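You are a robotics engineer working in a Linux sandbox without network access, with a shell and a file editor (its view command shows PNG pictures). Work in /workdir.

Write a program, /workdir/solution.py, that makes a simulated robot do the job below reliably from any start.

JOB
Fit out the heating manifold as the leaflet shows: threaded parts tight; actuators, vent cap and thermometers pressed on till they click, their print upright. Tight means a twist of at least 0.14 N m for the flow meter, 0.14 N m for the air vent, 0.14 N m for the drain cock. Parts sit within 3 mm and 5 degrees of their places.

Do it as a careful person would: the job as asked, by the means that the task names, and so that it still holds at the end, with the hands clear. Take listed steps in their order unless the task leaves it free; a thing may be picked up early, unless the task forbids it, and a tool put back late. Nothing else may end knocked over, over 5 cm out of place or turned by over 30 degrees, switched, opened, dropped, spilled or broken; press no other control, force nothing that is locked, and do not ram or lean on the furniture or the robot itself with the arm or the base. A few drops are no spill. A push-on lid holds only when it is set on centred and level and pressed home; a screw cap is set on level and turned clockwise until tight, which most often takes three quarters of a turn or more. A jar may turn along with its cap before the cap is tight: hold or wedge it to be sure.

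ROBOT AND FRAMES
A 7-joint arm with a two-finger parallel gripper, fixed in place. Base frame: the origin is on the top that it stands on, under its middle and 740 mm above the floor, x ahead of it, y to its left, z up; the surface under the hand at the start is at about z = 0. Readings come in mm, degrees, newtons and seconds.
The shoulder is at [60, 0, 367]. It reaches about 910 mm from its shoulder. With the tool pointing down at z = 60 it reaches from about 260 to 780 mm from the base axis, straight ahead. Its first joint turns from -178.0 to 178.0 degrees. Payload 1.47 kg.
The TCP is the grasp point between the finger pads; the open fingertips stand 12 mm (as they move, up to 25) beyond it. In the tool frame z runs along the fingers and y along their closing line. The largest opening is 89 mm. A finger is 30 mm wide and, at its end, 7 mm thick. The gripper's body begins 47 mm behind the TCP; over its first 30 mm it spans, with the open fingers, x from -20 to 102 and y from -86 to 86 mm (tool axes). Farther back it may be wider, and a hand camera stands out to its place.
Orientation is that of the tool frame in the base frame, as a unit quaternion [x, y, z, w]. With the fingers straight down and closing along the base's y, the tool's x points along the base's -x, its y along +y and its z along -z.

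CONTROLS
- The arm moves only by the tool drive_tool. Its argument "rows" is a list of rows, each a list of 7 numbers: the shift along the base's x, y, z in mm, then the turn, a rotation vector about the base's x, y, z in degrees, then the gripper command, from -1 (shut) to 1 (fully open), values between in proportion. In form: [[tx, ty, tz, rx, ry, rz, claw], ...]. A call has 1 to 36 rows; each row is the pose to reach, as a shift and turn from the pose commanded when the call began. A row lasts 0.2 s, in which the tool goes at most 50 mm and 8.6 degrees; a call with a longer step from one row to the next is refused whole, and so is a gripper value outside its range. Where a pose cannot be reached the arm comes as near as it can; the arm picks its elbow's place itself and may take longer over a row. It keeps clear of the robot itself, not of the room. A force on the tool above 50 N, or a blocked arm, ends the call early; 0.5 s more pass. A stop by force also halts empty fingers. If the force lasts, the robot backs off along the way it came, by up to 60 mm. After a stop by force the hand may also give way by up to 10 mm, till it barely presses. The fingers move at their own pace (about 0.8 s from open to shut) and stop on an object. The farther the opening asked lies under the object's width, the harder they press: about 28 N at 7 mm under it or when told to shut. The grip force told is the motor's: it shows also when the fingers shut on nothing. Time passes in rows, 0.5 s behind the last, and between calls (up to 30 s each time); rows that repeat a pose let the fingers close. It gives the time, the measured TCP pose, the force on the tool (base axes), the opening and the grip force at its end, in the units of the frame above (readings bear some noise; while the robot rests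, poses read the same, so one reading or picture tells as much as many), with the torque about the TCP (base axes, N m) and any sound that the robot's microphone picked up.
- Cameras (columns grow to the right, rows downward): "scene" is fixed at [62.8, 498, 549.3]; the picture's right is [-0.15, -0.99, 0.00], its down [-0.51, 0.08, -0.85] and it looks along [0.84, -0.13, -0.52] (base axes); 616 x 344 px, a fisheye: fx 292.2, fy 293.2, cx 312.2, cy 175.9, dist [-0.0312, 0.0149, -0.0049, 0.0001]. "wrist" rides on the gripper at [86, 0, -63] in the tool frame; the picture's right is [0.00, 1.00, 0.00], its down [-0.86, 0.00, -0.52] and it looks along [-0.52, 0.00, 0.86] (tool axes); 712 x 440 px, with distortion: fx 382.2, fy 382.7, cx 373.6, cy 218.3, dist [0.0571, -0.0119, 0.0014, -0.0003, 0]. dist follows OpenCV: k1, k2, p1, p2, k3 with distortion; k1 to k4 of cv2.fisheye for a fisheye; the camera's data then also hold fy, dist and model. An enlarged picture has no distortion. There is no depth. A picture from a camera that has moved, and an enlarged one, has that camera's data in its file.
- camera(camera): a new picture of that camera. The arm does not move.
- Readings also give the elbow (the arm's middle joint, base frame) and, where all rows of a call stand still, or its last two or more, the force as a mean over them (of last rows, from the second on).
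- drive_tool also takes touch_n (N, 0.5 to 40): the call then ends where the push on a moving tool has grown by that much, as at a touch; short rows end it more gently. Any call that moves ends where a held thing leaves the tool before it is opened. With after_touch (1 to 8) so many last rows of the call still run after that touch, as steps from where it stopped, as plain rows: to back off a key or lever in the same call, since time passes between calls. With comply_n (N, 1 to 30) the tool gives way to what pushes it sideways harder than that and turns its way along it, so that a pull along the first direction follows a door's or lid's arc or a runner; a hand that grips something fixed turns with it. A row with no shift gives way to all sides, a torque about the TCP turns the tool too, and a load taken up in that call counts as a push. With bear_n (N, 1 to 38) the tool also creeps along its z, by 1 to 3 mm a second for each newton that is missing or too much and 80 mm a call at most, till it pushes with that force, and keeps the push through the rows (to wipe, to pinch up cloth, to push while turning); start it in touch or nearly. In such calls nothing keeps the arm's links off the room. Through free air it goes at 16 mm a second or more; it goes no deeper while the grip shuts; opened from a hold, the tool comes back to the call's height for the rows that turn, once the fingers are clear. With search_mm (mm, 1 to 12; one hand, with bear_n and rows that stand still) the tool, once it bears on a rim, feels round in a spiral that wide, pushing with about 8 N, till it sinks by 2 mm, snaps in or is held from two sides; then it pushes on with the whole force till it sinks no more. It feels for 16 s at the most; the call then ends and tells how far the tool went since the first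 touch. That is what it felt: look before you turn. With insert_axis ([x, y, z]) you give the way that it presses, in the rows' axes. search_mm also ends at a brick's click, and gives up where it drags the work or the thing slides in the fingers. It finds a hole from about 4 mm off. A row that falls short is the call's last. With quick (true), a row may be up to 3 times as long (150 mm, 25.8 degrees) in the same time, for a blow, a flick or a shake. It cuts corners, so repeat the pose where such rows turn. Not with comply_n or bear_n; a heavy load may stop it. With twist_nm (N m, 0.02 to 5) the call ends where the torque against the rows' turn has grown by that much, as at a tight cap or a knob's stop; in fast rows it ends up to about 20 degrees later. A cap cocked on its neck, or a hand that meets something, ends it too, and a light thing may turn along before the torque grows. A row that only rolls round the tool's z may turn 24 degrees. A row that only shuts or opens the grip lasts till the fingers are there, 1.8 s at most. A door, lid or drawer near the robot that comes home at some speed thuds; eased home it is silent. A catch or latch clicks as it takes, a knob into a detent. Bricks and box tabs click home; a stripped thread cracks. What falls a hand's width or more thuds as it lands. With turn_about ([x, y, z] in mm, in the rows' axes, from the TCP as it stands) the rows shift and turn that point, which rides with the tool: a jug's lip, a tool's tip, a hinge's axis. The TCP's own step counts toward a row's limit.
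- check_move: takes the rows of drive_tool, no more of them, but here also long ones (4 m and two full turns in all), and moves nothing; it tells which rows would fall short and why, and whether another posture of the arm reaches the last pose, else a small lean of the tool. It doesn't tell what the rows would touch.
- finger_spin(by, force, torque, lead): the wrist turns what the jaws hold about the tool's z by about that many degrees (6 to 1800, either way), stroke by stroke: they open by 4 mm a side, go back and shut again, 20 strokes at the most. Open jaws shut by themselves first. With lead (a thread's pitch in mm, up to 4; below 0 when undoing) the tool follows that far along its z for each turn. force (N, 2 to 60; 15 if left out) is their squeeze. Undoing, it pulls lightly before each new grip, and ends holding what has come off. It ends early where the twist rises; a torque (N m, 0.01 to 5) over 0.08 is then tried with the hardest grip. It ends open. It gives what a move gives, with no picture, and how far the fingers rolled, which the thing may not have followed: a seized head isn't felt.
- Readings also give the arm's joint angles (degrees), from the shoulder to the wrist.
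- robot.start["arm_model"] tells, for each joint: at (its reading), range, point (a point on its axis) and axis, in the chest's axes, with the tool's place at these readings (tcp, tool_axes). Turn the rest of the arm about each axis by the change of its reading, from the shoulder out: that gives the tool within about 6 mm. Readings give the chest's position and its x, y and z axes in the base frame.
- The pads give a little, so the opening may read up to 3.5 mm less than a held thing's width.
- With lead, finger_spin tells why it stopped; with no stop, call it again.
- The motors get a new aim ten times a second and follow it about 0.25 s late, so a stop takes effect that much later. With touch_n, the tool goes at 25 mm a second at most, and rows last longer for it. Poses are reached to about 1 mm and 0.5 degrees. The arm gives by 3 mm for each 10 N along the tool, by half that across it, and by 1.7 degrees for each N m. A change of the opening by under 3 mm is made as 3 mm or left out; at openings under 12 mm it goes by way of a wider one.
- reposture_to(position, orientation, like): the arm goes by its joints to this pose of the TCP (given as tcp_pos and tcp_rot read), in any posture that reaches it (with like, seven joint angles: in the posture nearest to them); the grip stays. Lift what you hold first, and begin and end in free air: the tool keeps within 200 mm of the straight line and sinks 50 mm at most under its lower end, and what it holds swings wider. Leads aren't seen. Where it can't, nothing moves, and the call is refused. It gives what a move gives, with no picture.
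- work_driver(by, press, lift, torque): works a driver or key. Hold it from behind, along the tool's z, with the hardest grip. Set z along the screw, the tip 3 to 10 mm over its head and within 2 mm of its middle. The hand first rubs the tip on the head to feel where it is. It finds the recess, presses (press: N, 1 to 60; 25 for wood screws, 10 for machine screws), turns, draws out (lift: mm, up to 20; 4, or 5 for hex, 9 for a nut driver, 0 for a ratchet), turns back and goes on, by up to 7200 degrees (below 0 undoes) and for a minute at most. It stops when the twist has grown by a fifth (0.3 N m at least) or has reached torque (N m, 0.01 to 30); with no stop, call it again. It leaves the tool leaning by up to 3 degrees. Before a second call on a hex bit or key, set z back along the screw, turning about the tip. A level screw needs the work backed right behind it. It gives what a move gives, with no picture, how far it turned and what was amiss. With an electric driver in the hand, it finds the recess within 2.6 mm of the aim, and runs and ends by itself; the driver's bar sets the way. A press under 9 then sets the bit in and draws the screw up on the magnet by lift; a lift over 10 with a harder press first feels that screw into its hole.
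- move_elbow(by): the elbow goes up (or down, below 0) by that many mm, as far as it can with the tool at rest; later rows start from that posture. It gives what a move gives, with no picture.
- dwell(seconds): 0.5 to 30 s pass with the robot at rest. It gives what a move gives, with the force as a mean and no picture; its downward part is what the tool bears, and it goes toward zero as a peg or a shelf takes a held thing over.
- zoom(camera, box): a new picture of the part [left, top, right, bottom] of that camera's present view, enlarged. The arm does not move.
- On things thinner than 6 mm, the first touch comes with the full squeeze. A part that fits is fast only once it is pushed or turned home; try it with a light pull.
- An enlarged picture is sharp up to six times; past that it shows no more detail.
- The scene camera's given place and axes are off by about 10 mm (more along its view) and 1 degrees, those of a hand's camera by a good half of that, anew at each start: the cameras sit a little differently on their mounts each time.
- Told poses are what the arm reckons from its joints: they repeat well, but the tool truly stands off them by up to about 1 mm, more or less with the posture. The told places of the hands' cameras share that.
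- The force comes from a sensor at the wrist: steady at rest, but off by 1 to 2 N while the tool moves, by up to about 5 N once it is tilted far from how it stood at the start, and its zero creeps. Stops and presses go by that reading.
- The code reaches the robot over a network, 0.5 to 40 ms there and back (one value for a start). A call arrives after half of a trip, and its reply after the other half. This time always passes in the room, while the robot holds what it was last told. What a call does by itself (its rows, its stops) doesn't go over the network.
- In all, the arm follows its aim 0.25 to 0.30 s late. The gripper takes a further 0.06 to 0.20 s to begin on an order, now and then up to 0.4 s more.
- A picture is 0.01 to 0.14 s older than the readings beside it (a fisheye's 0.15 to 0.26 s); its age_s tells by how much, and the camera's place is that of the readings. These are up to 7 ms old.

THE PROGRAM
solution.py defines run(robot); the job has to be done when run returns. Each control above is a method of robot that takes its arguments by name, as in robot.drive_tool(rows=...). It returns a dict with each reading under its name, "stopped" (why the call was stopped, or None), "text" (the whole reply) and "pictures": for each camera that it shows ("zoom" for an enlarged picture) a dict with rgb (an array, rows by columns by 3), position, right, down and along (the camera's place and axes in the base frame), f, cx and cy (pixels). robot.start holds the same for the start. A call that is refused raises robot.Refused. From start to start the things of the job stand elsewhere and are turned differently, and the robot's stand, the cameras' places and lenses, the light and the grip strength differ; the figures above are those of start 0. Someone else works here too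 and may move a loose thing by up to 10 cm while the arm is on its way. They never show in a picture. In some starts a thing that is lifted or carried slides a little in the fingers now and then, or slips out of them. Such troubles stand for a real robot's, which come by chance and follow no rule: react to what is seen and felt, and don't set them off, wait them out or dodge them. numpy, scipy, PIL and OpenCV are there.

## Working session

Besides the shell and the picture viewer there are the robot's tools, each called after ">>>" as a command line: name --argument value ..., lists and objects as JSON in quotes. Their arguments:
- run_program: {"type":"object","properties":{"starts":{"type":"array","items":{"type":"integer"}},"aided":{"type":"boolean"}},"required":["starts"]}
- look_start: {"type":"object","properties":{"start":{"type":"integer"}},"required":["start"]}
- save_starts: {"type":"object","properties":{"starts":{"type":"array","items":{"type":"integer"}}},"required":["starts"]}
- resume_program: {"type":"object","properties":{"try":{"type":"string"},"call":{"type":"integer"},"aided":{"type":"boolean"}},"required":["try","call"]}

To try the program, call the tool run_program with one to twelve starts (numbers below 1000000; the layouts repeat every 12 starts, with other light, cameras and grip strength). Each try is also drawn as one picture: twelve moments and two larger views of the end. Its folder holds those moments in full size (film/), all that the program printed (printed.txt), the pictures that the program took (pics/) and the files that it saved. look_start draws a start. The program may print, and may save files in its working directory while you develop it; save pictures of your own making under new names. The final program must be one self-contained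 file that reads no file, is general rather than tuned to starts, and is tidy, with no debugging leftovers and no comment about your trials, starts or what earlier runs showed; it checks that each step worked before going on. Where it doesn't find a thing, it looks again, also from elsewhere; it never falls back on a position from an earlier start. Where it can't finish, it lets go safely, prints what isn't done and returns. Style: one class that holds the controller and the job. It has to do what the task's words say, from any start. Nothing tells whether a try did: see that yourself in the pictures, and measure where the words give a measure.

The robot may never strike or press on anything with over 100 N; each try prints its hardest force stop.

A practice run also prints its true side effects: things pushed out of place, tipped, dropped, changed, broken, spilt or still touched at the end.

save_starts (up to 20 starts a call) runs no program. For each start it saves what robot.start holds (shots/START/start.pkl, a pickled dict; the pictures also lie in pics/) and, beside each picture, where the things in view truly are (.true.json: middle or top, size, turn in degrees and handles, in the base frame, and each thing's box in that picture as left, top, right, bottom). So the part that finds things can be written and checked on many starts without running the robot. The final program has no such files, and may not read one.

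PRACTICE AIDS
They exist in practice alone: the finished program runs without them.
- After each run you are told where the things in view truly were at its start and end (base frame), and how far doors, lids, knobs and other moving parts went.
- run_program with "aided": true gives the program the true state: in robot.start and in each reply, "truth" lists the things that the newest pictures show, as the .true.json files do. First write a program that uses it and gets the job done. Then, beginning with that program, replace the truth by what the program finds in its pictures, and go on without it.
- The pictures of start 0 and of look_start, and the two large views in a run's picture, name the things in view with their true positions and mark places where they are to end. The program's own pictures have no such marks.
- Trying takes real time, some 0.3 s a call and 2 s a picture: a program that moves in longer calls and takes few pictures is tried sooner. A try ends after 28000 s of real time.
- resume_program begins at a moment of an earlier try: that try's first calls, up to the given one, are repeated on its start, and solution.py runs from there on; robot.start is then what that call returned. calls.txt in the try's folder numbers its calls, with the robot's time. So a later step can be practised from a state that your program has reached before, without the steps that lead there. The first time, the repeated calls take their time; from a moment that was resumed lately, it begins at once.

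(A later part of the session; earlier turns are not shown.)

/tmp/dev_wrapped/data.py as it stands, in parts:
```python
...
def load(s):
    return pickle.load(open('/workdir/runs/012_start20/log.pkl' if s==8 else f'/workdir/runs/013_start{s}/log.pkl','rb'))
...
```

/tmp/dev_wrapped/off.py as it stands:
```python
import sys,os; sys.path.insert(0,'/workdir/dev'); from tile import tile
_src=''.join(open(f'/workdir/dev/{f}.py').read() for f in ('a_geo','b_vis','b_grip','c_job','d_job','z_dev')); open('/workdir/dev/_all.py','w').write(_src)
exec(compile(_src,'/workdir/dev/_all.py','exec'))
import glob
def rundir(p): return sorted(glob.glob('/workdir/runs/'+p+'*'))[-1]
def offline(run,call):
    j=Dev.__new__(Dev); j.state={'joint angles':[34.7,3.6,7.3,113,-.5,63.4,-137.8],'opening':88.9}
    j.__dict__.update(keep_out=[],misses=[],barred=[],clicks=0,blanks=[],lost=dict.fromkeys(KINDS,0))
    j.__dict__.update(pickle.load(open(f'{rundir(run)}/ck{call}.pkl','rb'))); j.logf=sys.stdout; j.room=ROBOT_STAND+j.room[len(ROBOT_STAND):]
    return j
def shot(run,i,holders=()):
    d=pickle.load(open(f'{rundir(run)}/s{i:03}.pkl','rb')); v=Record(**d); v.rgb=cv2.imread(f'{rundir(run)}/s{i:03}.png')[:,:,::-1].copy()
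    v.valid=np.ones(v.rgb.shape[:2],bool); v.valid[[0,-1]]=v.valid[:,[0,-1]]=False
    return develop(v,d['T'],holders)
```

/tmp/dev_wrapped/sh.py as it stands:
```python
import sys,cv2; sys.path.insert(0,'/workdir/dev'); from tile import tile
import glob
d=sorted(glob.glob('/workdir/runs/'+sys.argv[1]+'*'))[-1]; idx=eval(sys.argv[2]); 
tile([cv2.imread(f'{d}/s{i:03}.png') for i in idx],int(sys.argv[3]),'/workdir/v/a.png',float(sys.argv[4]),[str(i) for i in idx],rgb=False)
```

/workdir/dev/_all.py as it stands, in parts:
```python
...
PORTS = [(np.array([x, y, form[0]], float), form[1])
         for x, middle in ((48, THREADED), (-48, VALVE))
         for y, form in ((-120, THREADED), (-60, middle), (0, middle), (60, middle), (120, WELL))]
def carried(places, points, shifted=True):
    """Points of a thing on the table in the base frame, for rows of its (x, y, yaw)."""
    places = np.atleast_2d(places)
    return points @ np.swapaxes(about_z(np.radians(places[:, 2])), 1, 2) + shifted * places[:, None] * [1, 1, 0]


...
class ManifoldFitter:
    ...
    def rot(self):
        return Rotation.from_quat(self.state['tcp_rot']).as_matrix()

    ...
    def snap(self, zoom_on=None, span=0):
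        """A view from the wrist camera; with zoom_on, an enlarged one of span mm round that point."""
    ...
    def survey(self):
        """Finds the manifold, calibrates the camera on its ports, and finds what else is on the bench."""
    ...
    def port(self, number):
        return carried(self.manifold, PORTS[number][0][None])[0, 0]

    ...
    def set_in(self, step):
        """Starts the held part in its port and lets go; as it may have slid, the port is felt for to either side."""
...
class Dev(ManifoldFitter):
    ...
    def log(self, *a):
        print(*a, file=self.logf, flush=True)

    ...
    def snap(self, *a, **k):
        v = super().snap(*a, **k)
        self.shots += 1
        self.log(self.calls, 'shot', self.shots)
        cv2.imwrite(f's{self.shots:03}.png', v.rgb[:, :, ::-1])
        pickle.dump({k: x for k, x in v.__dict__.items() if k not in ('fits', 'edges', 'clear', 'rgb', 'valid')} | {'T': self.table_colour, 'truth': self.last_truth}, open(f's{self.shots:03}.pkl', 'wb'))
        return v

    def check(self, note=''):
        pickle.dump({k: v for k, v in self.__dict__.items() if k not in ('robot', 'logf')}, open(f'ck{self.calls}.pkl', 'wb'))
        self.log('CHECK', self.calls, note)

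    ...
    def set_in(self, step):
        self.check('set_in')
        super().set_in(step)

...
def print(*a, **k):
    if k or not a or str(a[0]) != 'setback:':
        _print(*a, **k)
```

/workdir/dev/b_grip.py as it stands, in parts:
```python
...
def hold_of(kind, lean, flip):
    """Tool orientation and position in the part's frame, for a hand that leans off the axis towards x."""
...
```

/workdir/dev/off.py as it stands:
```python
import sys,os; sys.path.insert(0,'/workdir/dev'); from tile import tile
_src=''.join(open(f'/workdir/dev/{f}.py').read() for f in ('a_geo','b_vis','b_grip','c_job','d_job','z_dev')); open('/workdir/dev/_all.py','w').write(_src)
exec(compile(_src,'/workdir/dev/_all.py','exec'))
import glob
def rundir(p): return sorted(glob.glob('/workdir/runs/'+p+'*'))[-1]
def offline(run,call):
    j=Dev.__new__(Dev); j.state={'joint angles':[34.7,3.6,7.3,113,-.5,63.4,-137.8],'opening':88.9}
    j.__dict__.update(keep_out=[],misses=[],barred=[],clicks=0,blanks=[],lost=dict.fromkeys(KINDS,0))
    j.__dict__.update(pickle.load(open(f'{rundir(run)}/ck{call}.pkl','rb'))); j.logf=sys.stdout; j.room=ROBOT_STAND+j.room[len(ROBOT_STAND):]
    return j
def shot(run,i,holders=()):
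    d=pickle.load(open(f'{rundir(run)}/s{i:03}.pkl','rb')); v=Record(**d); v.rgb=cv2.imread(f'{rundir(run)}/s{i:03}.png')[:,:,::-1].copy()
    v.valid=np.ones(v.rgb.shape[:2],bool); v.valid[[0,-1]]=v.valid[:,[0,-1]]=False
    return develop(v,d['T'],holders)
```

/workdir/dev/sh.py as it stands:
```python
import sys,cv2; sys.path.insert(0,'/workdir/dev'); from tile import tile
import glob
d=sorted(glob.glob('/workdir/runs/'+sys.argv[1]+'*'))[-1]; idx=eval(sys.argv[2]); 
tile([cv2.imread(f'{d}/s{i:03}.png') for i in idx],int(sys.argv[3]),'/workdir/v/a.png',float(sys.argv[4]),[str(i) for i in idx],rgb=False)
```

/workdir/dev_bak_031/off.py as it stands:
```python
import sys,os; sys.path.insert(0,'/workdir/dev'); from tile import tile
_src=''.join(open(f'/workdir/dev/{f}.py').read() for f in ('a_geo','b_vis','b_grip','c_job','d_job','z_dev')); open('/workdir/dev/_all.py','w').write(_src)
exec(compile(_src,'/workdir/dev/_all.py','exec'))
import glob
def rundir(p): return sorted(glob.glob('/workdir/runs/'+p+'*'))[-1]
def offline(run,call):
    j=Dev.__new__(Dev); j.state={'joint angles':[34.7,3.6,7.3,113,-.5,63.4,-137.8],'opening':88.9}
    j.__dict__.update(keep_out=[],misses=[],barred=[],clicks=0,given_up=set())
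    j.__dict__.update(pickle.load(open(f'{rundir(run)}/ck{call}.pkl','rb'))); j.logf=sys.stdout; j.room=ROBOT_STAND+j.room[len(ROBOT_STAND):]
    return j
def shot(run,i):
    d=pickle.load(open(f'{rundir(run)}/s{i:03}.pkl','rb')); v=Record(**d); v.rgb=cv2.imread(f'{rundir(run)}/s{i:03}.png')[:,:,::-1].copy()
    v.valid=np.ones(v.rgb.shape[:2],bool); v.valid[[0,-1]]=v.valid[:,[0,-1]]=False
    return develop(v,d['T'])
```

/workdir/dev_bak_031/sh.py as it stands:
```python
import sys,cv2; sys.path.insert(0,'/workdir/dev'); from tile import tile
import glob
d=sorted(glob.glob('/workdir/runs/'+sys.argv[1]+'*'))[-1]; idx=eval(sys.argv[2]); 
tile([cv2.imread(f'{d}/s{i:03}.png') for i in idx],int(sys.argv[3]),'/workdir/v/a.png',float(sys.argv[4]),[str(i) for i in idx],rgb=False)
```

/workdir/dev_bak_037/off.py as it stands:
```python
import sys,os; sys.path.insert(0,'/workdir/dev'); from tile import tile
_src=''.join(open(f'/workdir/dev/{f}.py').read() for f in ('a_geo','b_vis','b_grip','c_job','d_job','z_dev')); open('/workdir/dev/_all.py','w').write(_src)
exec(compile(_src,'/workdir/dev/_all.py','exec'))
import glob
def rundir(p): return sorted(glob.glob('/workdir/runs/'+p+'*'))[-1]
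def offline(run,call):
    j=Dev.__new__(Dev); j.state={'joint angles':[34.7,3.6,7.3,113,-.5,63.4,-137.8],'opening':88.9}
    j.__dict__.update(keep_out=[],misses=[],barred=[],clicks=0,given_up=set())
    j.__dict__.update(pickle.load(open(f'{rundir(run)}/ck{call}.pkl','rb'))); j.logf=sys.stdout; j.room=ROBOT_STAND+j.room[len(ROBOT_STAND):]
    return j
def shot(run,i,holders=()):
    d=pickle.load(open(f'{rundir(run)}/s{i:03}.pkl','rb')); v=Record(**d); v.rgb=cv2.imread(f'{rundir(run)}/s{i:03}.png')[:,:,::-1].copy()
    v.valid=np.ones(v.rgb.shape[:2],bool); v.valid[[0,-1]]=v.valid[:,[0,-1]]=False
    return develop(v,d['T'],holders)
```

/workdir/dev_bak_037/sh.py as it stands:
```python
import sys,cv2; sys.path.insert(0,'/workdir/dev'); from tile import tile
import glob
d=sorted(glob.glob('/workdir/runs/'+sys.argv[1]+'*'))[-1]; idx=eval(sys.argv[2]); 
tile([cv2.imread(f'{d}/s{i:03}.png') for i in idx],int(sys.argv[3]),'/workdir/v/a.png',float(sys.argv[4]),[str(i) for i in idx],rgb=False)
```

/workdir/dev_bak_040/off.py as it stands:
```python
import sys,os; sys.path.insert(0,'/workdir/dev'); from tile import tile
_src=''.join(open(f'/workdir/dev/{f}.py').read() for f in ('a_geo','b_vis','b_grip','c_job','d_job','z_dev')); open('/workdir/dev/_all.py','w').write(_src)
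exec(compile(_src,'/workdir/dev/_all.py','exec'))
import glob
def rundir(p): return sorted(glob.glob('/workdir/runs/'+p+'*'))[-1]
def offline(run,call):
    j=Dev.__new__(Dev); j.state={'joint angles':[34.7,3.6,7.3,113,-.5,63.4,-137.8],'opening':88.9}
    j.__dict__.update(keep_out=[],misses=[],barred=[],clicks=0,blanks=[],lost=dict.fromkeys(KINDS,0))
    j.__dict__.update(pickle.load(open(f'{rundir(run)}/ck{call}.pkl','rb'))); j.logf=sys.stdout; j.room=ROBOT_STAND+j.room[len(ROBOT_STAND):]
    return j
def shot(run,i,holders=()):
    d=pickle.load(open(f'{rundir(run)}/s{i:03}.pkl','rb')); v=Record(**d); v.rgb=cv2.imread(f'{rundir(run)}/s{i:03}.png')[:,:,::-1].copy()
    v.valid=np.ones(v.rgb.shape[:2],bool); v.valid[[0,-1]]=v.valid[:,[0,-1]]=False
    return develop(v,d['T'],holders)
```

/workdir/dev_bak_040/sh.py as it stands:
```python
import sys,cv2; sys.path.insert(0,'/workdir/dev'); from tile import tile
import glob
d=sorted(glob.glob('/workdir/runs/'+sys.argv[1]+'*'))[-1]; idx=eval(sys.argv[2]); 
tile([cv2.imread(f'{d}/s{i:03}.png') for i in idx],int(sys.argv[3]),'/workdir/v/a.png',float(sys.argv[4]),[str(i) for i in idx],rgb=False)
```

```bash
cd /workdir; sed -n 468,680p dev/b_vis.py; sed -n 774,882p runs/044_start109/calls.txt | awk '{printf "%s:%s:%s ", $1, $2, substr($4,1,3)}'
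```

```text
    return clearance(solids, surface(part)[None], np.zeros(1))[0]


def overlap(a, b):
    """Whether two sightings are too close to be different parts."""
    if a.kind != b.kind and (a.examined or b.examined):
        return min(gap_to(part_solids(one), other) for one, other in ((a, b), (b, a))) < -4
    ends = [part.foot + part.axis * np.linspace(5, length(part.kind) - 5, 5)[:, None] for part in (a, b)]
    widths = [max(point[1] for point in KINDS[part.kind].outline) for part in (a, b)]
    return np.linalg.norm((ends[0][:, None] - ends[1])[..., :2], axis=-1).min() < max(max(widths), 0.6 * sum(widths))


def loose_part(kind, foot, axis, tilt=None):
    """A stray part does not simply rest on the table; an examined one has been looked at from several sides."""
    return Record(kind=kind, foot=foot, axis=axis, tilt=tilt, trust=0, outline=0, stray=False, examined=False)


def sighting(view, fits, kind, foot, axis):
    """A part at a pose, with how much of it the view shows and how well."""
    looks, frames = facing(view, kind, foot[None], axis[None])
    agree = colour_fit(view, fits, looks.spots @ frames + foot, looks.paint)[0].astype(float)
    body, shown = looks.paint != TABLE, agree != 0
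    groups = [agree[(looks.paint == paint) & shown] for paint in set(looks.paint[body])]
    match = [group.mean() for group in groups if len(group) > 0.08 * body.sum()] or [-1]
    halo, part = agree[~body & shown], loose_part(kind, foot, axis)
    part.shown, part.match, part.apart = shown[body].mean(), np.mean(match), halo.mean() if len(halo) else 0
    part.score = part_colour_score(view, fits, kind, foot[None], axis[None])[0]
    return part


def settle(view, fits, kind, tilt, spot, spread):
    """A sighting of a resting part at the spot near a guess where its edges fit the view best."""
    spot, outline = climb(lambda spots: part_edge_score(view, kind, *resting(kind, tilt, spots)),
                          spot, spread * np.array([1, 1, 3 * bool(tilt % 180)]),
                          4 + (spread > 1), int(60 * spread ** 1.7))
    (foot,), (axis,) = resting(kind, tilt, spot[None])
    part = sighting(view, fits, kind, foot, axis)
    part.tilt, part.outline = tilt, outline
    part.worth = part.score * (outline + 0.1) ** 2 * (1 if tilt == KINDS[kind].rests[0] else 0.7)
    return part


def parts_at(view, fits, kind, tilt, pixel):
    """Sightings of a part that rests with a tilt and has its mark near a pixel."""
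    def score(spots):
        return part_colour_score(view, fits, kind, *resting(kind, tilt, spots))

    _, height, radius = KINDS[kind].mark
    steps = (-14, -7, 0, 7, 14) if radius > 20 else (-5, 0, 5)
    guesses = []
    for way in range(0, 360, 30) if tilt % 180 else [0]:
        (foot,), (axis,) = resting(kind, tilt, np.array([[0.0, 0, way]]))
        mark = foot + axis * height
        spots = np.r_[(unproject(view, pixel, mark[2])[0] - mark)[:2], way] + [(x, y, 0) for x in steps for y in steps]
        scores = score(spots)
        guesses.append((scores.max(), spots[scores.argmax()]))
    guesses.sort(key=lambda guess: -guess[0])
    other_way = [guess for guess in guesses if angle(heading(guess[1][2]), heading(guesses[0][1][2])) > 100]
    for best, spot in guesses[:1] + other_way[:1]:
        if best > -60 and best >= min(guesses[0][0], 0.6 * guesses[0][0]):
            spot = climb(score, spot, (3, 3, 10 * bool(tilt % 180)), 4, 40)[0]
            (foot,), (axis,) = resting(kind, tilt, spot[None])
            part = sighting(view, fits, kind, foot, axis)
            if part.match > 0.1 and part.shown > 0.45 and part.score > 30:
                yield settle(view, fits, kind, tilt, spot, 0.9)


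def marks(view, fits, kind):
    """The pixels at which a view may show the mark of a kind of part."""
    material, _, radius = KINDS[kind].mark
    scale = view.focal[0] * max(-view.axes[2, 2], 0.5) / view.place[2]
    return peaks(fits[material] > 0, 0.5 * radius * scale, 2.4 / radius if radius > 20 else 0.18)[:12]


def find_parts(view, fits, kinds):
    """The parts that a view shows resting on the table."""
    found = []
    for kind in kinds:
        for pixel in marks(view, fits, kind):
            for tilt in KINDS[kind].rests:
                found += parts_at(view, fits, kind, tilt, pixel)
    kept = []
    for part in sorted(found, key=lambda part: -part.worth):
        if part.outline > 0.12 and not any(overlap(part, other) for other in kept):
            kept.append(part)
    return [part for part in kept if part.match > 0.25 and part.apart > 0.2 and part.shown > 0.6
            and part.outline > (0.15 if part.kind == 'air vent' else 0.33)]


def find_stray(views, kind, point):
    """The part, lying any way at all, that fits several views best with its mark somewhere near a point."""
    material, height, radius = KINDS[kind].mark
    half = length(kind) / 2

    def poses(rows):
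        axes = unit(rows[:, 3:])
        return rows[:, :3] - axes * half, axes

    def sunk(rows):
        return np.maximum(0, -0.5 - underside(kind, *poses(rows)))

    def colours(rows):
        return np.mean([part_colour_score(view, view.fits, kind, *poses(rows)) for view in views], 0) - 30 * sunk(rows)

    def edges(rows):
        return np.mean([part_edge_score(view, kind, *poses(rows)) for view in views], 0) - 0.05 * sunk(rows)

    cells = point * [1, 1, 0] + np.mgrid[-18:19:3, -18:19:3, 8:80:3].reshape(3, -1).T
    blurred = [cv2.GaussianBlur((view.fits[material] > 0).astype(np.float32), (0, 0),
                                0.5 * radius * view.focal[0] / np.linalg.norm(view.place - point)) for view in views]
    mark = cells[sum(np.sqrt(sample(image, project(view, cells)[None])[0])
                     for image, view in zip(blurred, views)).argmax()]
    shifts = np.mgrid[-1:2, -1:2, -2:2].reshape(3, -1).T * np.clip(0.35 * radius, 4, 8)
    guesses = []
    for tilt in range(0, 181, 30):
        for way in range(0, 360, 30) if tilt % 180 else [0]:
            axis = turn(heading(way) * tilt)[:, 2]
            rows = np.c_[mark + axis * (half - height) + shifts, np.tile(axis, (len(shifts), 1))]
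            scores = colours(rows)
            guesses.append((scores.max(), rows[scores.argmax()]))
    starts, found = [], []
    for _, row in sorted(guesses, key=lambda guess: -guess[0]):
        if len(starts) < 8 and all(angle(row[3:], other[3:]) > 40 for other in starts):
            starts.append(row)
    for row in starts:
        row = climb(colours, row, (3, 3, 3, 0.2, 0.2, 0.2), 4, 80)[0]
        for spread in (2.5, 1):
            row, fit = climb(edges, np.r_[row[:3], unit(row[3:])],
                             spread * np.array([1, 1, 1, 0.05, 0.05, 0.05]), 4, 120)
        if kind == 'lock ring' and row[5] < 0:
            row[3:] *= -1
        found.append((max(colours(row[None])[0], 1) * (fit + 0.1) ** 2, fit, *poses(row[None])))
    _, fit, (foot,), (axis,) = max(found, key=lambda item: item[0])
    seen = [sighting(view, view.fits, kind, foot, axis) for view in views]
    shown = np.array([part.shown for part in seen]) + 1e-3
    part = loose_part(kind, foot, axis, angle(axis, Z))
    part.outline = fit / max(shown.mean(), 0.55)
    part.worth = part.outline + 0.25 * np.average([part.match for part in seen], weights=shown)
    return part


def find_rim(view, middle, radii, reach):
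    """Best middle of level concentric edges within reach of a guess, and how well they show."""
    points, ways = (np.vstack(part) for part in zip(*(circle(r, 0, np.arange(0, 360, 12)) for r in radii)))
    for span in (reach, reach / 8):
        steps = np.linspace(-span, span, 17)
        middles = middle + np.array([(x, y, 0) for x in steps for y in steps])
        scores = edge_fit(view, middles[:, None] + points, ways).mean(1)
        middle = middles[scores.argmax()]
    return middle, scores.max()


def calibrate(views, mount, place):
    """Refines the camera's mount and the manifold's place together, from the ports' rims in all views."""
    guess = first = np.r_[mount, place]
    ports = np.array([port for port, _ in PORTS])
    for reach in (14, 5, 2):
        sightings = []
        for view in views:
            aim(view, guess[:7])
            seen = []
            for k, port in enumerate(carried(guess[7:], ports)[0]):
                around = project(view, port + circle(16, 0, np.arange(0, 360, 45))[0])
                if sample(view.clear.astype(np.float32), around[None]).min() > 0.9:
                    middle, score = find_rim(view, port, PORTS[k][1], reach)
                    if score > 0.2:
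                        seen.append((k, project(view, middle)))
            if seen:
                sightings.append((view, [k for k, _ in seen], np.array([pixel for _, pixel in seen])))

        def misses(x):
            world = carried(x[7:], ports)[0]
            errors = [(project(aim(view, x[:7]), world[seen]) - pixels).ravel() for view, seen, pixels in sightings]
            return np.concatenate(errors + [(x - first)[:7] / [30, 30, 30, 6, 6, 6, 1]])

        result = least_squares(misses, guess, loss='cauchy', f_scale=0.7)
        guess = result.x
    for view in views:
        aim(view, guess[:7])
    return guess[:7], guess[7:], int((np.abs(result.fun[:-7]) < 0.7).sum()) // 2


def dial_marks():
    """Points on a dial's ticks and letters and on the blank between them, with the print upright along y."""
    strokes = [(-7.8, -7.4, -4.4, -7.4), (-6.1, -7.4, -6.1, -10.9), (-3.4, -7.3, -3.4, -10.9), (0.4, -7.3, 0.4, -10.9),
               (3.5, -7.3, 3.5, -10.9), (5.2, -7.3, 5.2, -10.9), (0.8, -7.4, 2, -10.7), (3.1, -7.4, 2, -10.7),
               (5.6, -7.4, 7.2, -7.4), (5.6, -9.2, 7.2, -9.2)] + [(-3, y, -0.8, y) for y in (-7.4, -9, -10.7)]
    letters = np.vstack([np.linspace((a, b, 0), (c, d, 0), 4) for a, b, c, d in strokes])
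    ticks = np.vstack([circle(r, 0, np.arange(-30, 211, 30))[0] for r in np.linspace(12.8, 15.6, 8)])
    blank = np.vstack([circle(r, 0, np.r_[-15:200:30, 225:316:10])[0] for r in (13.5, 15)])
    return np.vstack([letters, ticks]), blank


def read_dial(view, centre):
    """The bearing in which a level dial's print points up, and how clearly the view shows it."""
    scale = view.focal[0] / np.linalg.norm(view.place - centre)
    grey = view.rgb[..., 0].astype(np.float32)
    paper = cv2.morphologyEx(grey, cv2.MORPH_CLOSE, np.ones((int(1.6 * scale) | 1,) * 2))
    ink = np.tanh((paper - grey) / (paper + 20) / 0.12) * (paper > 70) * view.clear
    inked, blank = dial_marks()

    def score(guesses, blur):
        image = cv2.GaussianBlur(ink.astype(np.float32), (0, 0), blur * scale)
        middles, turns = centre + guesses[:, None, :3], about_z(np.radians(-guesses[:, 3]))
        dark, light = (sample(image, project(view, middles + points @ turns)) for points in (inked, blank))
        return dark.mean(1) - light.mean(1)

    guesses = np.mgrid[-2.5:2.6:0.5, -2.5:2.6:0.5, 0:1, 0:360:2].reshape(4, -1).T
    guess = guesses[score(guesses, 0.35).argmax()]
    guess, clarity = climb(lambda rows: score(rows, 0.15), guess, (0.4, 0.4, 0.8, 1.5), 6, 300)
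    return guess[3] + 90, clarity
774:1317.1:cam 775:1317.4:che 776:1319.4:dri 777:1322.3:dri 778:1323.5:dri 779:1324.2:dri 780:1325.7:dri 781:1327.1:rep 782:1328.1:rep 783:1329.0:rep 784:1329.9:rep 785:1329.9:che 786:1330.7:dri 787:1332.5:dri 788:1333.3:dri 789:1334.0:dri 790:1334.7:dri 791:1335.5:dri 792:1337.0:dri 793:1338.7:dri 794:1339.5:dri 795:1341.2:dri 796:1342.2:dri 797:1344.1:dri 798:1344.8:dri 799:1345.5:dri 800:1346.3:dri 801:1347.0:dri 802:1347.7:dri 803:1349.6:dri 804:1351.3:dri 805:1352.1:dri 806:1353.6:dri 807:1354.5:dri 808:1356.4:dri 809:1357.2:dri 810:1357.9:dri 811:1358.6:dri 812:1359.3:dri 813:1360.1:dri 814:1361.4:dri 815:1362.3:dri 816:1363.0:dri 817:1364.6:dri 818:1365.7:dri 819:1367.6:dri 820:1368.3:dri 821:1369.0:dri 822:1369.8:dri 823:1370.5:dri 824:1371.2:dri 825:1372.8:dri 826:1374.1:dri 827:1374.8:dri 828:1376.3:dri 829:1377.7:dri 830:1379.6:dri 831:1380.3:dri 832:1381.1:dri 833:1381.8:dri 834:1382.5:dri 835:1383.3:dri 836:1384.0:dri 837:1385.2:dri 838:1386.3:dri 839:1387.0:dri 840:1388.5:dri 841:1390.1:dri 842:1392.0:dri 843:1392.7:dri 844:1393.4:dri 845:1394.2:dri 846:1394.9:dri 847:1395.6:dri 848:1396.4:dri 849:1397.1:dri 850:1398.6:dri 851:1399.8:dri 852:1400.5:dri 853:1402.0:dri 854:1403.6:dri 855:1405.5:dri 856:1406.2:dri 857:1407.0:dri 858:1407.7:dri 859:1408.4:dri 860:1409.2:dri 861:1409.9:dri 862:1410.6:dri 863:1411.3:dri 864:1412.1:dri 865:1412.8:dri 866:1413.5:dri 867:1414.3:dri 868:1415.8:dri 869:1417.3:dri 870:1418.0:dri 871:1419.1:dri 872:1420.5:dri 873:1421.6:dri 874:1422.5:rep 875:1422.5:che 876:1426.3:dri 877:1427.8:dwe 878:1430.3:dri 879:1432.5:rep 880:1432.5:cam 881:1435.3:dri 882:1436.9:rep 
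```

```bash
cd /workdir; grep "CHECK.*vent cap" -A1 runs/040_start25/log.txt | head -3 | cut -c1-150; n=$(grep "CHECK.*vent cap" runs/040_start25/log.txt | head -1 | awk '{print $2}'); cat > dev/e12.py <<EOF

class Probe(Dev):
    def bring_over(self, target):
        self.tell()
        return Record(pos=self.pos - Z * target.rise, rot=self.rot, ways=[Z * target.rise, -self.rot[:, 2] * 50], opening=25)

    def tell(self):
        self.snap(self.pos + self.rot[:, 2] * 20, 50)
        for t in self.last_truth:
            if 'vent' in t['name']: self.log('   TRUTH', t['name'], t['centre'], t.get('tilt'), t.get('foot_top_z'), 'tcp', self.pos, 'z', self.rot[:, 2] * 10, 'y', self.rot[:, 1] * 10)

    def captive(self):
        self.tell()
        ok = super().captive()
        self.log('   CAPTIVE', ok)
        return ok


def run(robot):
    j = Probe(robot, resume=('040_start25', $n))
    j.opening = 0; j.held = hold_of('vent cap', 0, 0)
    j.log('port', j.port(0))
    try: j.set_in(j.steps[8])
    except Trouble as e: j.log('TROUBLE', e)
    j.tell()
EOF
./m e12
```

```text
CHECK 623 vent cap 0
TAKE vent cap [449.4 -50.1   7. ] [ 0.  0. 10.] lean 0 0 cost 30
```

>>> resume_program --try "044_start109" --call 786 --aided true

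```text
start 109: the program ran to its end; ended at 1438 s after 93 calls; force stops 2, the hardest at 53 N; side effects: none; picture: runs/045_start109/film.png
truly, at the start (base frame, mm): lock ring middle [660.0, 201.0, 7.0], turned -86.0 degrees; lock ring middle [575.0, 282.0, 7.0], turned -37.0 degrees; lock ring middle [287.0, 58.0, 7.0], turned -70.0 degrees; flow meter middle [443.0, 203.0, 11.0], turned 75.0 degrees; flow meter middle [289.0, 272.0, 11.0], turned -77.0 degrees; valve actuator middle [215.0, -389.0, 20.0], turned -78.0 degrees; flow meter middle [328.0, 219.0, 11.0], turned 60.0 degrees; valve actuator middle [256.0, -295.0, 20.0], turned -148.0 degrees; red thermometer middle [91.0, -372.0, 15.0], turned -91.0 degrees; air vent middle [388.0, 84.0, 17.0], turned 152.0 degrees; vent cap middle [448.0, -52.0, 7.0], turned -167.0 degrees; drain cock middle [194.0, 238.0, 14.0], turned -169.0 degrees; meter holder middle [510.0, 105.0, 6.0], turned -135.0 degrees
truly, at the end (base frame, mm): lock ring middle [563.0, -28.0, 7.0], turned -67.0 degrees; lock ring middle [293.0, -152.0, 83.0], turned -81.0 degrees; valve insert middle [155.0, -243.0, 15.0], turned -32.0 degrees; lock ring middle [307.0, 86.0, 7.0], turned -61.0 degrees; flow meter middle [293.0, -151.0, 90.0], turned 40.0 degrees; flow meter middle [250.0, -194.0, 90.0], turned 11.0 degrees; valve actuator middle [215.0, -389.0, 20.0], turned -78.0 degrees; flow meter middle [379.0, 217.0, 11.0], turned 44.0 degrees; valve actuator middle [257.0, -296.0, 20.0], turned -40.0 degrees; red thermometer middle [91.0, -372.0, 15.0], turned -91.0 degrees; air vent middle [208.0, -236.0, 91.0], turned -82.0 degrees; vent cap middle [240.0, -266.0, 7.0], turned -91.0 degrees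; drain cock middle [236.0, -137.0, 14.0], turned -59.0 degrees; insert holder middle [18.0, -301.0, 8.0], turned -135.0 degrees; leaflet middle [484.0, -281.0, 133.0], turned -135.0 degrees
```

```bash
cd /workdir; grep -E "TRUTH|CAPTIVE|port|TROUBLE" runs/045_start109/log.txt | cut -c1-200 | head -40; ./lg 045_start109 0 14 | grep -v TRU | cut -c1-170; python3 dev/sh.py 045_start109 "[1,2,3,4,5,6,7,8]" 4 0.5
```

```text
port [ 208.3 -237.    68. ]
   TRUTH air vent [208.0, -236.0, 91.0] 0 [59.0, 122.0] tcp [ 210.5 -237.3  165.9] z [  0.  -0. -10.] y [-10.   0.   0.]
   TRUTH vent cap [210.0, -236.0, 142.0] 0 [135.0, 149.0] tcp [ 210.5 -237.3  165.9] z [  0.  -0. -10.] y [-10.   0.   0.]
   TRUTH air vent [208.0, -236.0, 91.0] 0 [59.0, 122.0] tcp [ 210.5 -236.8  152.6] z [  0.  -0. -10.] y [-10.   0.   0.]
   TRUTH vent cap [210.0, -235.0, 129.0] 2 [122.0, 136.0] tcp [ 210.5 -236.8  152.6] z [  0.  -0. -10.] y [-10.   0.   0.]
   CAPTIVE False
   TRUTH air vent [208.0, -236.0, 91.0] 0 [59.0, 122.0] tcp [ 210.7 -235.2  153.2] z [  0.  -0. -10.] y [-10.  -0.  -0.]
   TRUTH vent cap [210.0, -234.0, 129.0] 2 [122.0, 137.0] tcp [ 210.7 -235.2  153.2] z [  0.  -0. -10.] y [-10.  -0.  -0.]
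   CAPTIVE False
   TRUTH air vent [208.0, -236.0, 91.0] 0 [59.0, 122.0] tcp [ 210.5 -240.4  152.5] z [  0.  -0. -10.] y [-10.  -0.  -0.]
   TRUTH vent cap [210.0, -239.0, 129.0] 4 [121.0, 137.0] tcp [ 210.5 -240.4  152.5] z [  0.  -0. -10.] y [-10.  -0.  -0.]
   CAPTIVE True
   TRUTH air vent [208.0, -236.0, 91.0] 0 [59.0, 122.0] tcp [ 210.6 -232.8  153. ] z [  0.1  -0.1 -10. ] y [-10.   -0.   -0.1]
   TRUTH vent cap [210.0, -232.0, 129.0] 3 [122.0, 137.0] tcp [ 210.6 -232.8  153. ] z [  0.1  -0.1 -10. ] y [-10.   -0.   -0.1]
   CAPTIVE False
   TRUTH air vent [208.0, -236.0, 91.0] 0 [59.0, 122.0] tcp [ 212.6 -244.2  152. ] z [  0.   -0.1 -10. ] y [-10.   0.   0.]
   TRUTH vent cap [212.0, -243.0, 129.0] 8 [120.0, 137.0] tcp [ 212.6 -244.2  152. ] z [  0.   -0.1 -10. ] y [-10.   0.   0.]
   CAPTIVE False
   TRUTH air vent [208.0, -236.0, 91.0] 0 [59.0, 122.0] tcp [ 210.5 -230.3  152.7] z [  0.1   0.  -10. ] y [-10.    0.   -0.1]
   TRUTH vent cap [210.0, -229.0, 130.0] 3 [122.0, 137.0] tcp [ 210.5 -230.3  152.7] z [  0.1   0.  -10. ] y [-10.    0.   -0.1]
   CAPTIVE False
   TRUTH air vent [208.0, -236.0, 91.0] 0 [59.0, 122.0] tcp [ 212.6 -250.3  146.4] z [  0.   -0.2 -10. ] y [-10.   0.  -0.]
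   TRUTH vent cap [212.0, -249.0, 124.0] 22 [114.0, 135.0] tcp [ 212.6 -250.3  146.4] z [  0.   -0.2 -10. ] y [-10.   0.  -0.]
   CAPTIVE True
   TRUTH air vent [208.0, -236.0, 91.0] 0 [59.0, 122.0] tcp [ 212.  -249.9  196.3] z [  0.1  -0.2 -10. ] y [-10.   -0.   -0.1]
   TRUTH vent cap [240.0, -266.0, 7.0] 180 [0.0, 14.0] tcp [ 212.  -249.9  196.3] z [  0.1  -0.2 -10. ] y [-10.   -0.   -0.1]
port [ 208.3 -237. 68. ]
CHECK 623 set_in[ WARN:0@0.008] global loadsave.cpp:275 findDecoder imread_('/workdir/runs/045_start109/s001.png'): can't open/read file: check file path/integrity
[ WARN:0@0.008] global loadsave.cpp:275 findDecoder imread_('/workdir/runs/045_start109/s002.png'): can't open/read file: check file path/integrity
[ WARN:0@0.008] global loadsave.cpp:275 findDecoder imread_('/workdir/runs/045_start109/s003.png'): can't open/read file: check file path/integrity
[ WARN:0@0.008] global loadsave.cpp:275 findDecoder imread_('/workdir/runs/045_start109/s004.png'): can't open/read file: check file path/integrity
[ WARN:0@0.008] global loadsave.cpp:275 findDecoder imread_('/workdir/runs/045_start109/s005.png'): can't open/read file: check file path/integrity
[ WARN:0@0.008] global loadsave.cpp:275 findDecoder imread_('/workdir/runs/045_start109/s006.png'): can't open/read file: check file path/integrity
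[ WARN:0@0.008] global loadsave.cpp:275 findDecoder imread_('/workdir/runs/045_start109/s007.png'): can't open/read file: check file path/integrity
[ WARN:0@0.008] global loadsave.cpp:275 findDecoder imread_('/workdir/runs/045_start109/s008.png'): can't open/read file: check file path/integrity
Traceback (most recent call last):
  File "/workdir/dev/sh.py", line 4, in <module>
    tile([cv2.imread(f'{d}/s{i:03}.png') for i in idx],int(sys.argv[3]),'/workdir/v/a.png',float(sys.argv[4]),[str(i) for i in idx],rgb=False)
    ~~~~^^^^^^^^^^^^^^^^^^^^^^^^^^^^^^^^^^^^^^^^^^^^^^^^^^^^^^^^^^^^^^^^^^^^^^^^^^^^^^^^^^^^^^^^^^^^^^^^^^^^^^^^^^^^^^^^^^^^^^^^^^^^^^^^^^^^^^
  File "/workdir/dev/tile.py", line 3, in tile
    ims=[cv2.resize(i,None,fx=scale,fy=scale,interpolation=cv2.INTER_AREA if scale<1 else cv2.INTER_CUBIC) if scale!=1 else i for i in ims]
         ~~~~~~~~~~^^^^^^^^^^^^^^^^^^^^^^^^^^^^^^^^^^^^^^^^^^^^^^^^^^^^^^^^^^^^^^^^^^^^^^^^^^^^^^^^^^^^^^^
cv2.error: OpenCV(4.12.0) /io/opencv/modules/imgproc/src/resize.cpp:4208: error: (-215:Assertion failed) !ssize.empty() in function 'resize'
```

View /workdir/v/a.png

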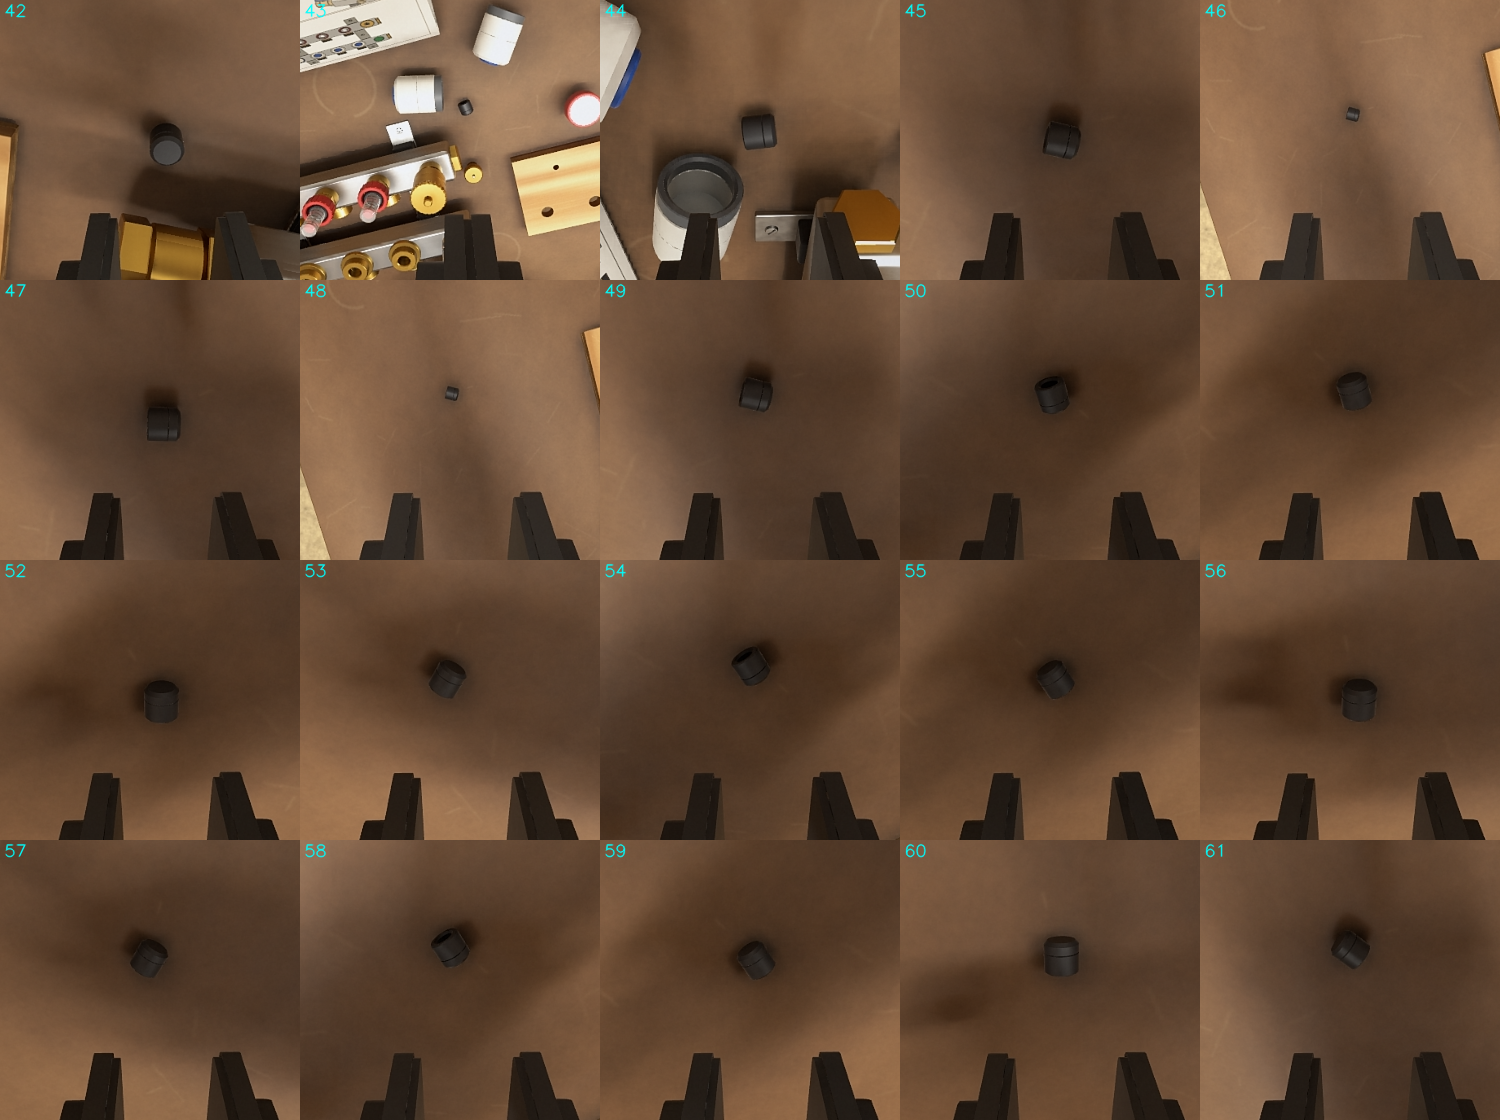

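```bash
cd /workdir; cat > dev/t.py <<'EOF'
import pickle,glob,os,numpy as np,sys
exec(open('/workdir/dev/off.py').read())
for d in sorted(glob.glob('/workdir/runs/0[34]*')):
    F=sorted(glob.glob(d+'/ck*.pkl'),key=lambda f:int(f.split('ck')[-1][:-4]))
    if not F: continue
    try: c=pickle.load(open(F[0],'rb'))
    except Exception as e: continue
    m=c['manifold']; P=carried(m,np.array([PORTS[0][0],PORTS[9][0]]))[0]
    print(os.path.basename(d),int(d.split('start')[1])%12,np.round(m,2).tolist(),np.round(P[:,:2],1).tolist(),np.round(c['mount'],1).tolist())
EOF
OMP_NUM_THREADS=1 python3 dev/t.py; cat > dev/e13.py <<'EOF'

def run(robot):
    j = Dev(robot)
    j.search = lambda *a, **k: None
    j.survey()
    del j.search
    j.check('surveyed')
    j.log('MANIFOLD', np.round(j.manifold, 2).tolist(), j.port(0), j.port(9), np.round(j.mount, 2).tolist())
EOF
./m e13
```

```text
031_start0 0 [400.01, 23.87, -44.84] [[349.4, -95.1], [450.6, 142.8]] [82.0, 4.2, -66.5, -24.9, -24.0, 86.9, 0.1]
031_start3 3 [265.46, 99.91, 0.01] [[313.5, -20.1], [217.4, 219.9]] [90.6, 2.5, -61.8, -24.3, -23.3, 87.9, -0.0]
032_start10 10 [265.72, 100.24, 0.15] [[314.0, -19.6], [217.4, 220.1]] [84.7, 6.6, -59.2, -24.2, -24.9, 87.5, 0.0]
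032_start6 6 [265.51, 149.56, 0.19] [[313.9, 29.7], [217.1, 269.4]] [83.7, 1.3, -52.7, -24.7, -24.1, 86.9, -0.2]
032_start8 8 [215.96, 151.17, 0.2] [[264.4, 31.3], [167.5, 271.0]] [87.0, -0.7, -64.4, -24.4, -24.3, 87.1, 0.3]
035_start4 4 [266.62, 200.29, -0.09] [[314.4, 80.2], [218.8, 320.4]] [78.3, 0.0, -57.0, -25.1, -24.2, 88.1, -0.1]
035_start7 7 [265.85, 99.85, 0.06] [[314.0, -20.1], [217.7, 219.8]] [81.2, -2.3, -69.9, -24.1, -23.8, 87.4, 0.0]
035_start8 8 [215.98, 151.17, 0.2] [[264.4, 31.3], [167.6, 271.0]] [87.2, -0.7, -64.5, -24.4, -24.3, 87.2, 0.4]
035_start9 9 [265.19, 199.51, 0.26] [[313.7, 79.7], [216.7, 319.3]] [87.9, -0.3, -66.0, -24.9, -24.3, 87.9, -0.1]
036_start12 0 [400.35, 23.89, -44.84] [[349.8, -95.0], [450.9, 142.8]] [91.5, 0.3, -70.5, -23.9, -24.9, 87.4, 0.2]
036_start13 1 [258.42, -117.32, -44.93] [[207.7, -236.2], [309.2, 1.5]] [86.2, 3.5, -64.4, -24.4, -24.9, 87.4, 0.5]
036_start16 4 [264.55, 199.2, 0.24] [[313.0, 79.4], [216.1, 319.0]] [84.6, -0.7, -69.8, -24.5, -24.8, 87.2, -0.7]
037_start1 1 [258.52, -117.21, -45.1] [[207.4, -235.9], [309.6, 1.5]] [83.1, 0.3, -72.9, -24.4, -24.8, 87.4, 0.4]
037_start2 2 [265.68, 199.8, 0.18] [[314.1, 79.9], [217.3, 319.6]] [77.9, 4.5, -59.7, -24.2, -23.9, 87.1, -0.3]
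038_start12 0 [400.51, 23.85, -45.0] [[349.6, -95.0], [451.4, 142.6]] [91.4, 0.4, -70.3, -23.9, -24.9, 87.5, 0.1]
039_start17 5 [400.51, 23.69, -45.05] [[349.5, -95.1], [451.5, 142.4]] [83.4, 6.3, -64.1, -24.6, -24.6, 88.0, -0.2]
039_start23 11 [265.84, 200.49, -0.11] [[313.6, 80.4], [218.1, 320.6]] [81.6, -5.6, -63.5, -24.6, -24.9, 87.1, 0.2]
040_start14 2 [264.94, 199.8, 0.09] [[313.1, 79.9], [216.8, 319.7]] [84.4, 10.7, -63.1, -24.8, -23.9, 87.7, -0.3]
040_start15 3 [265.94, 100.32, 0.14] [[314.2, -19.6], [217.6, 220.2]] [78.4, 1.4, -47.0, -23.9, -23.5, 87.9, 0.1]
040_start25 1 [258.92, -118.06, -44.88] [[208.3, -237.0], [309.6, 0.8]] [89.8, -7.6, -63.8, -25.2, -24.6, 87.5, 0.2]
040_start29 5 [400.26, 23.53, -44.95] [[349.5, -95.3], [451.1, 142.4]] [88.6, -0.4, -67.9, -24.7, -24.9, 87.1, -0.0]
042_start104 8 [215.33, 149.7, 0.23] [[263.8, 29.9], [166.9, 269.5]] [89.7, 2.9, -78.2, -24.0, -24.3, 87.9, -0.1]
043_start116 8 [215.82, 149.13, 0.08] [[264.0, 29.2], [167.7, 269.1]] [89.3, 5.0, -73.2, -24.5, -23.6, 87.8, -0.5]
045_start109 1 [258.92, -118.06, -44.88] [[208.3, -237.0], [309.6, 0.8]] [89.8, -7.6, -63.8, -25.2, -24.6, 87.5, 0.2]
```

>>> run_program --starts '[109]' --aided true

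```text
start 109: the program ran to its end; ended at 40 s after 28 calls; force stops 0; side effects: none; picture: runs/046_start109/film.png
truly, at the start (base frame, mm): lock ring middle [660.0, 201.0, 7.0], turned -86.0 degrees; lock ring middle [575.0, 282.0, 7.0], turned -37.0 degrees; lock ring middle [287.0, 58.0, 7.0], turned -70.0 degrees; flow meter middle [443.0, 203.0, 11.0], turned 75.0 degrees; flow meter middle [289.0, 272.0, 11.0], turned -77.0 degrees; valve actuator middle [215.0, -389.0, 20.0], turned -78.0 degrees; flow meter middle [328.0, 219.0, 11.0], turned 60.0 degrees; valve actuator middle [256.0, -295.0, 20.0], turned -148.0 degrees; red thermometer middle [91.0, -372.0, 15.0], turned -91.0 degrees; air vent middle [388.0, 84.0, 17.0], turned 152.0 degrees; vent cap middle [448.0, -52.0, 7.0], turned -167.0 degrees; drain cock middle [194.0, 238.0, 14.0], turned -169.0 degrees; meter holder middle [510.0, 105.0, 6.0], turned -135.0 degrees
truly, at the end (base frame, mm): lock ring middle [660.0, 201.0, 7.0], turned -86.0 degrees; lock ring middle [575.0, 282.0, 7.0], turned -37.0 degrees; valve insert middle [155.0, -243.0, 15.0], turned -32.0 degrees; lock ring middle [287.0, 58.0, 7.0], turned -70.0 degrees; flow meter middle [443.0, 203.0, 11.0], turned 75.0 degrees; flow meter middle [289.0, 272.0, 11.0], turned -77.0 degrees; valve actuator middle [215.0, -389.0, 20.0], turned -78.0 degrees; flow meter middle [328.0, 219.0, 11.0], turned 60.0 degrees; valve actuator middle [256.0, -295.0, 20.0], turned -148.0 degrees; red thermometer middle [91.0, -372.0, 15.0], turned -91.0 degrees; air vent middle [388.0, 84.0, 17.0], turned 152.0 degrees; vent cap middle [448.0, -52.0, 7.0], turned -167.0 degrees; drain cock middle [194.0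, 238.0, 14.0], turned -169.0 degrees; leaflet middle [484.0, -281.0, 133.0], turned -135.0 degrees; insert holder middle [18.0, -301.0, 8.0], turned -135.0 degrees; meter holder middle [510.0, 105.0, 6.0], turned -135.0 degrees
```

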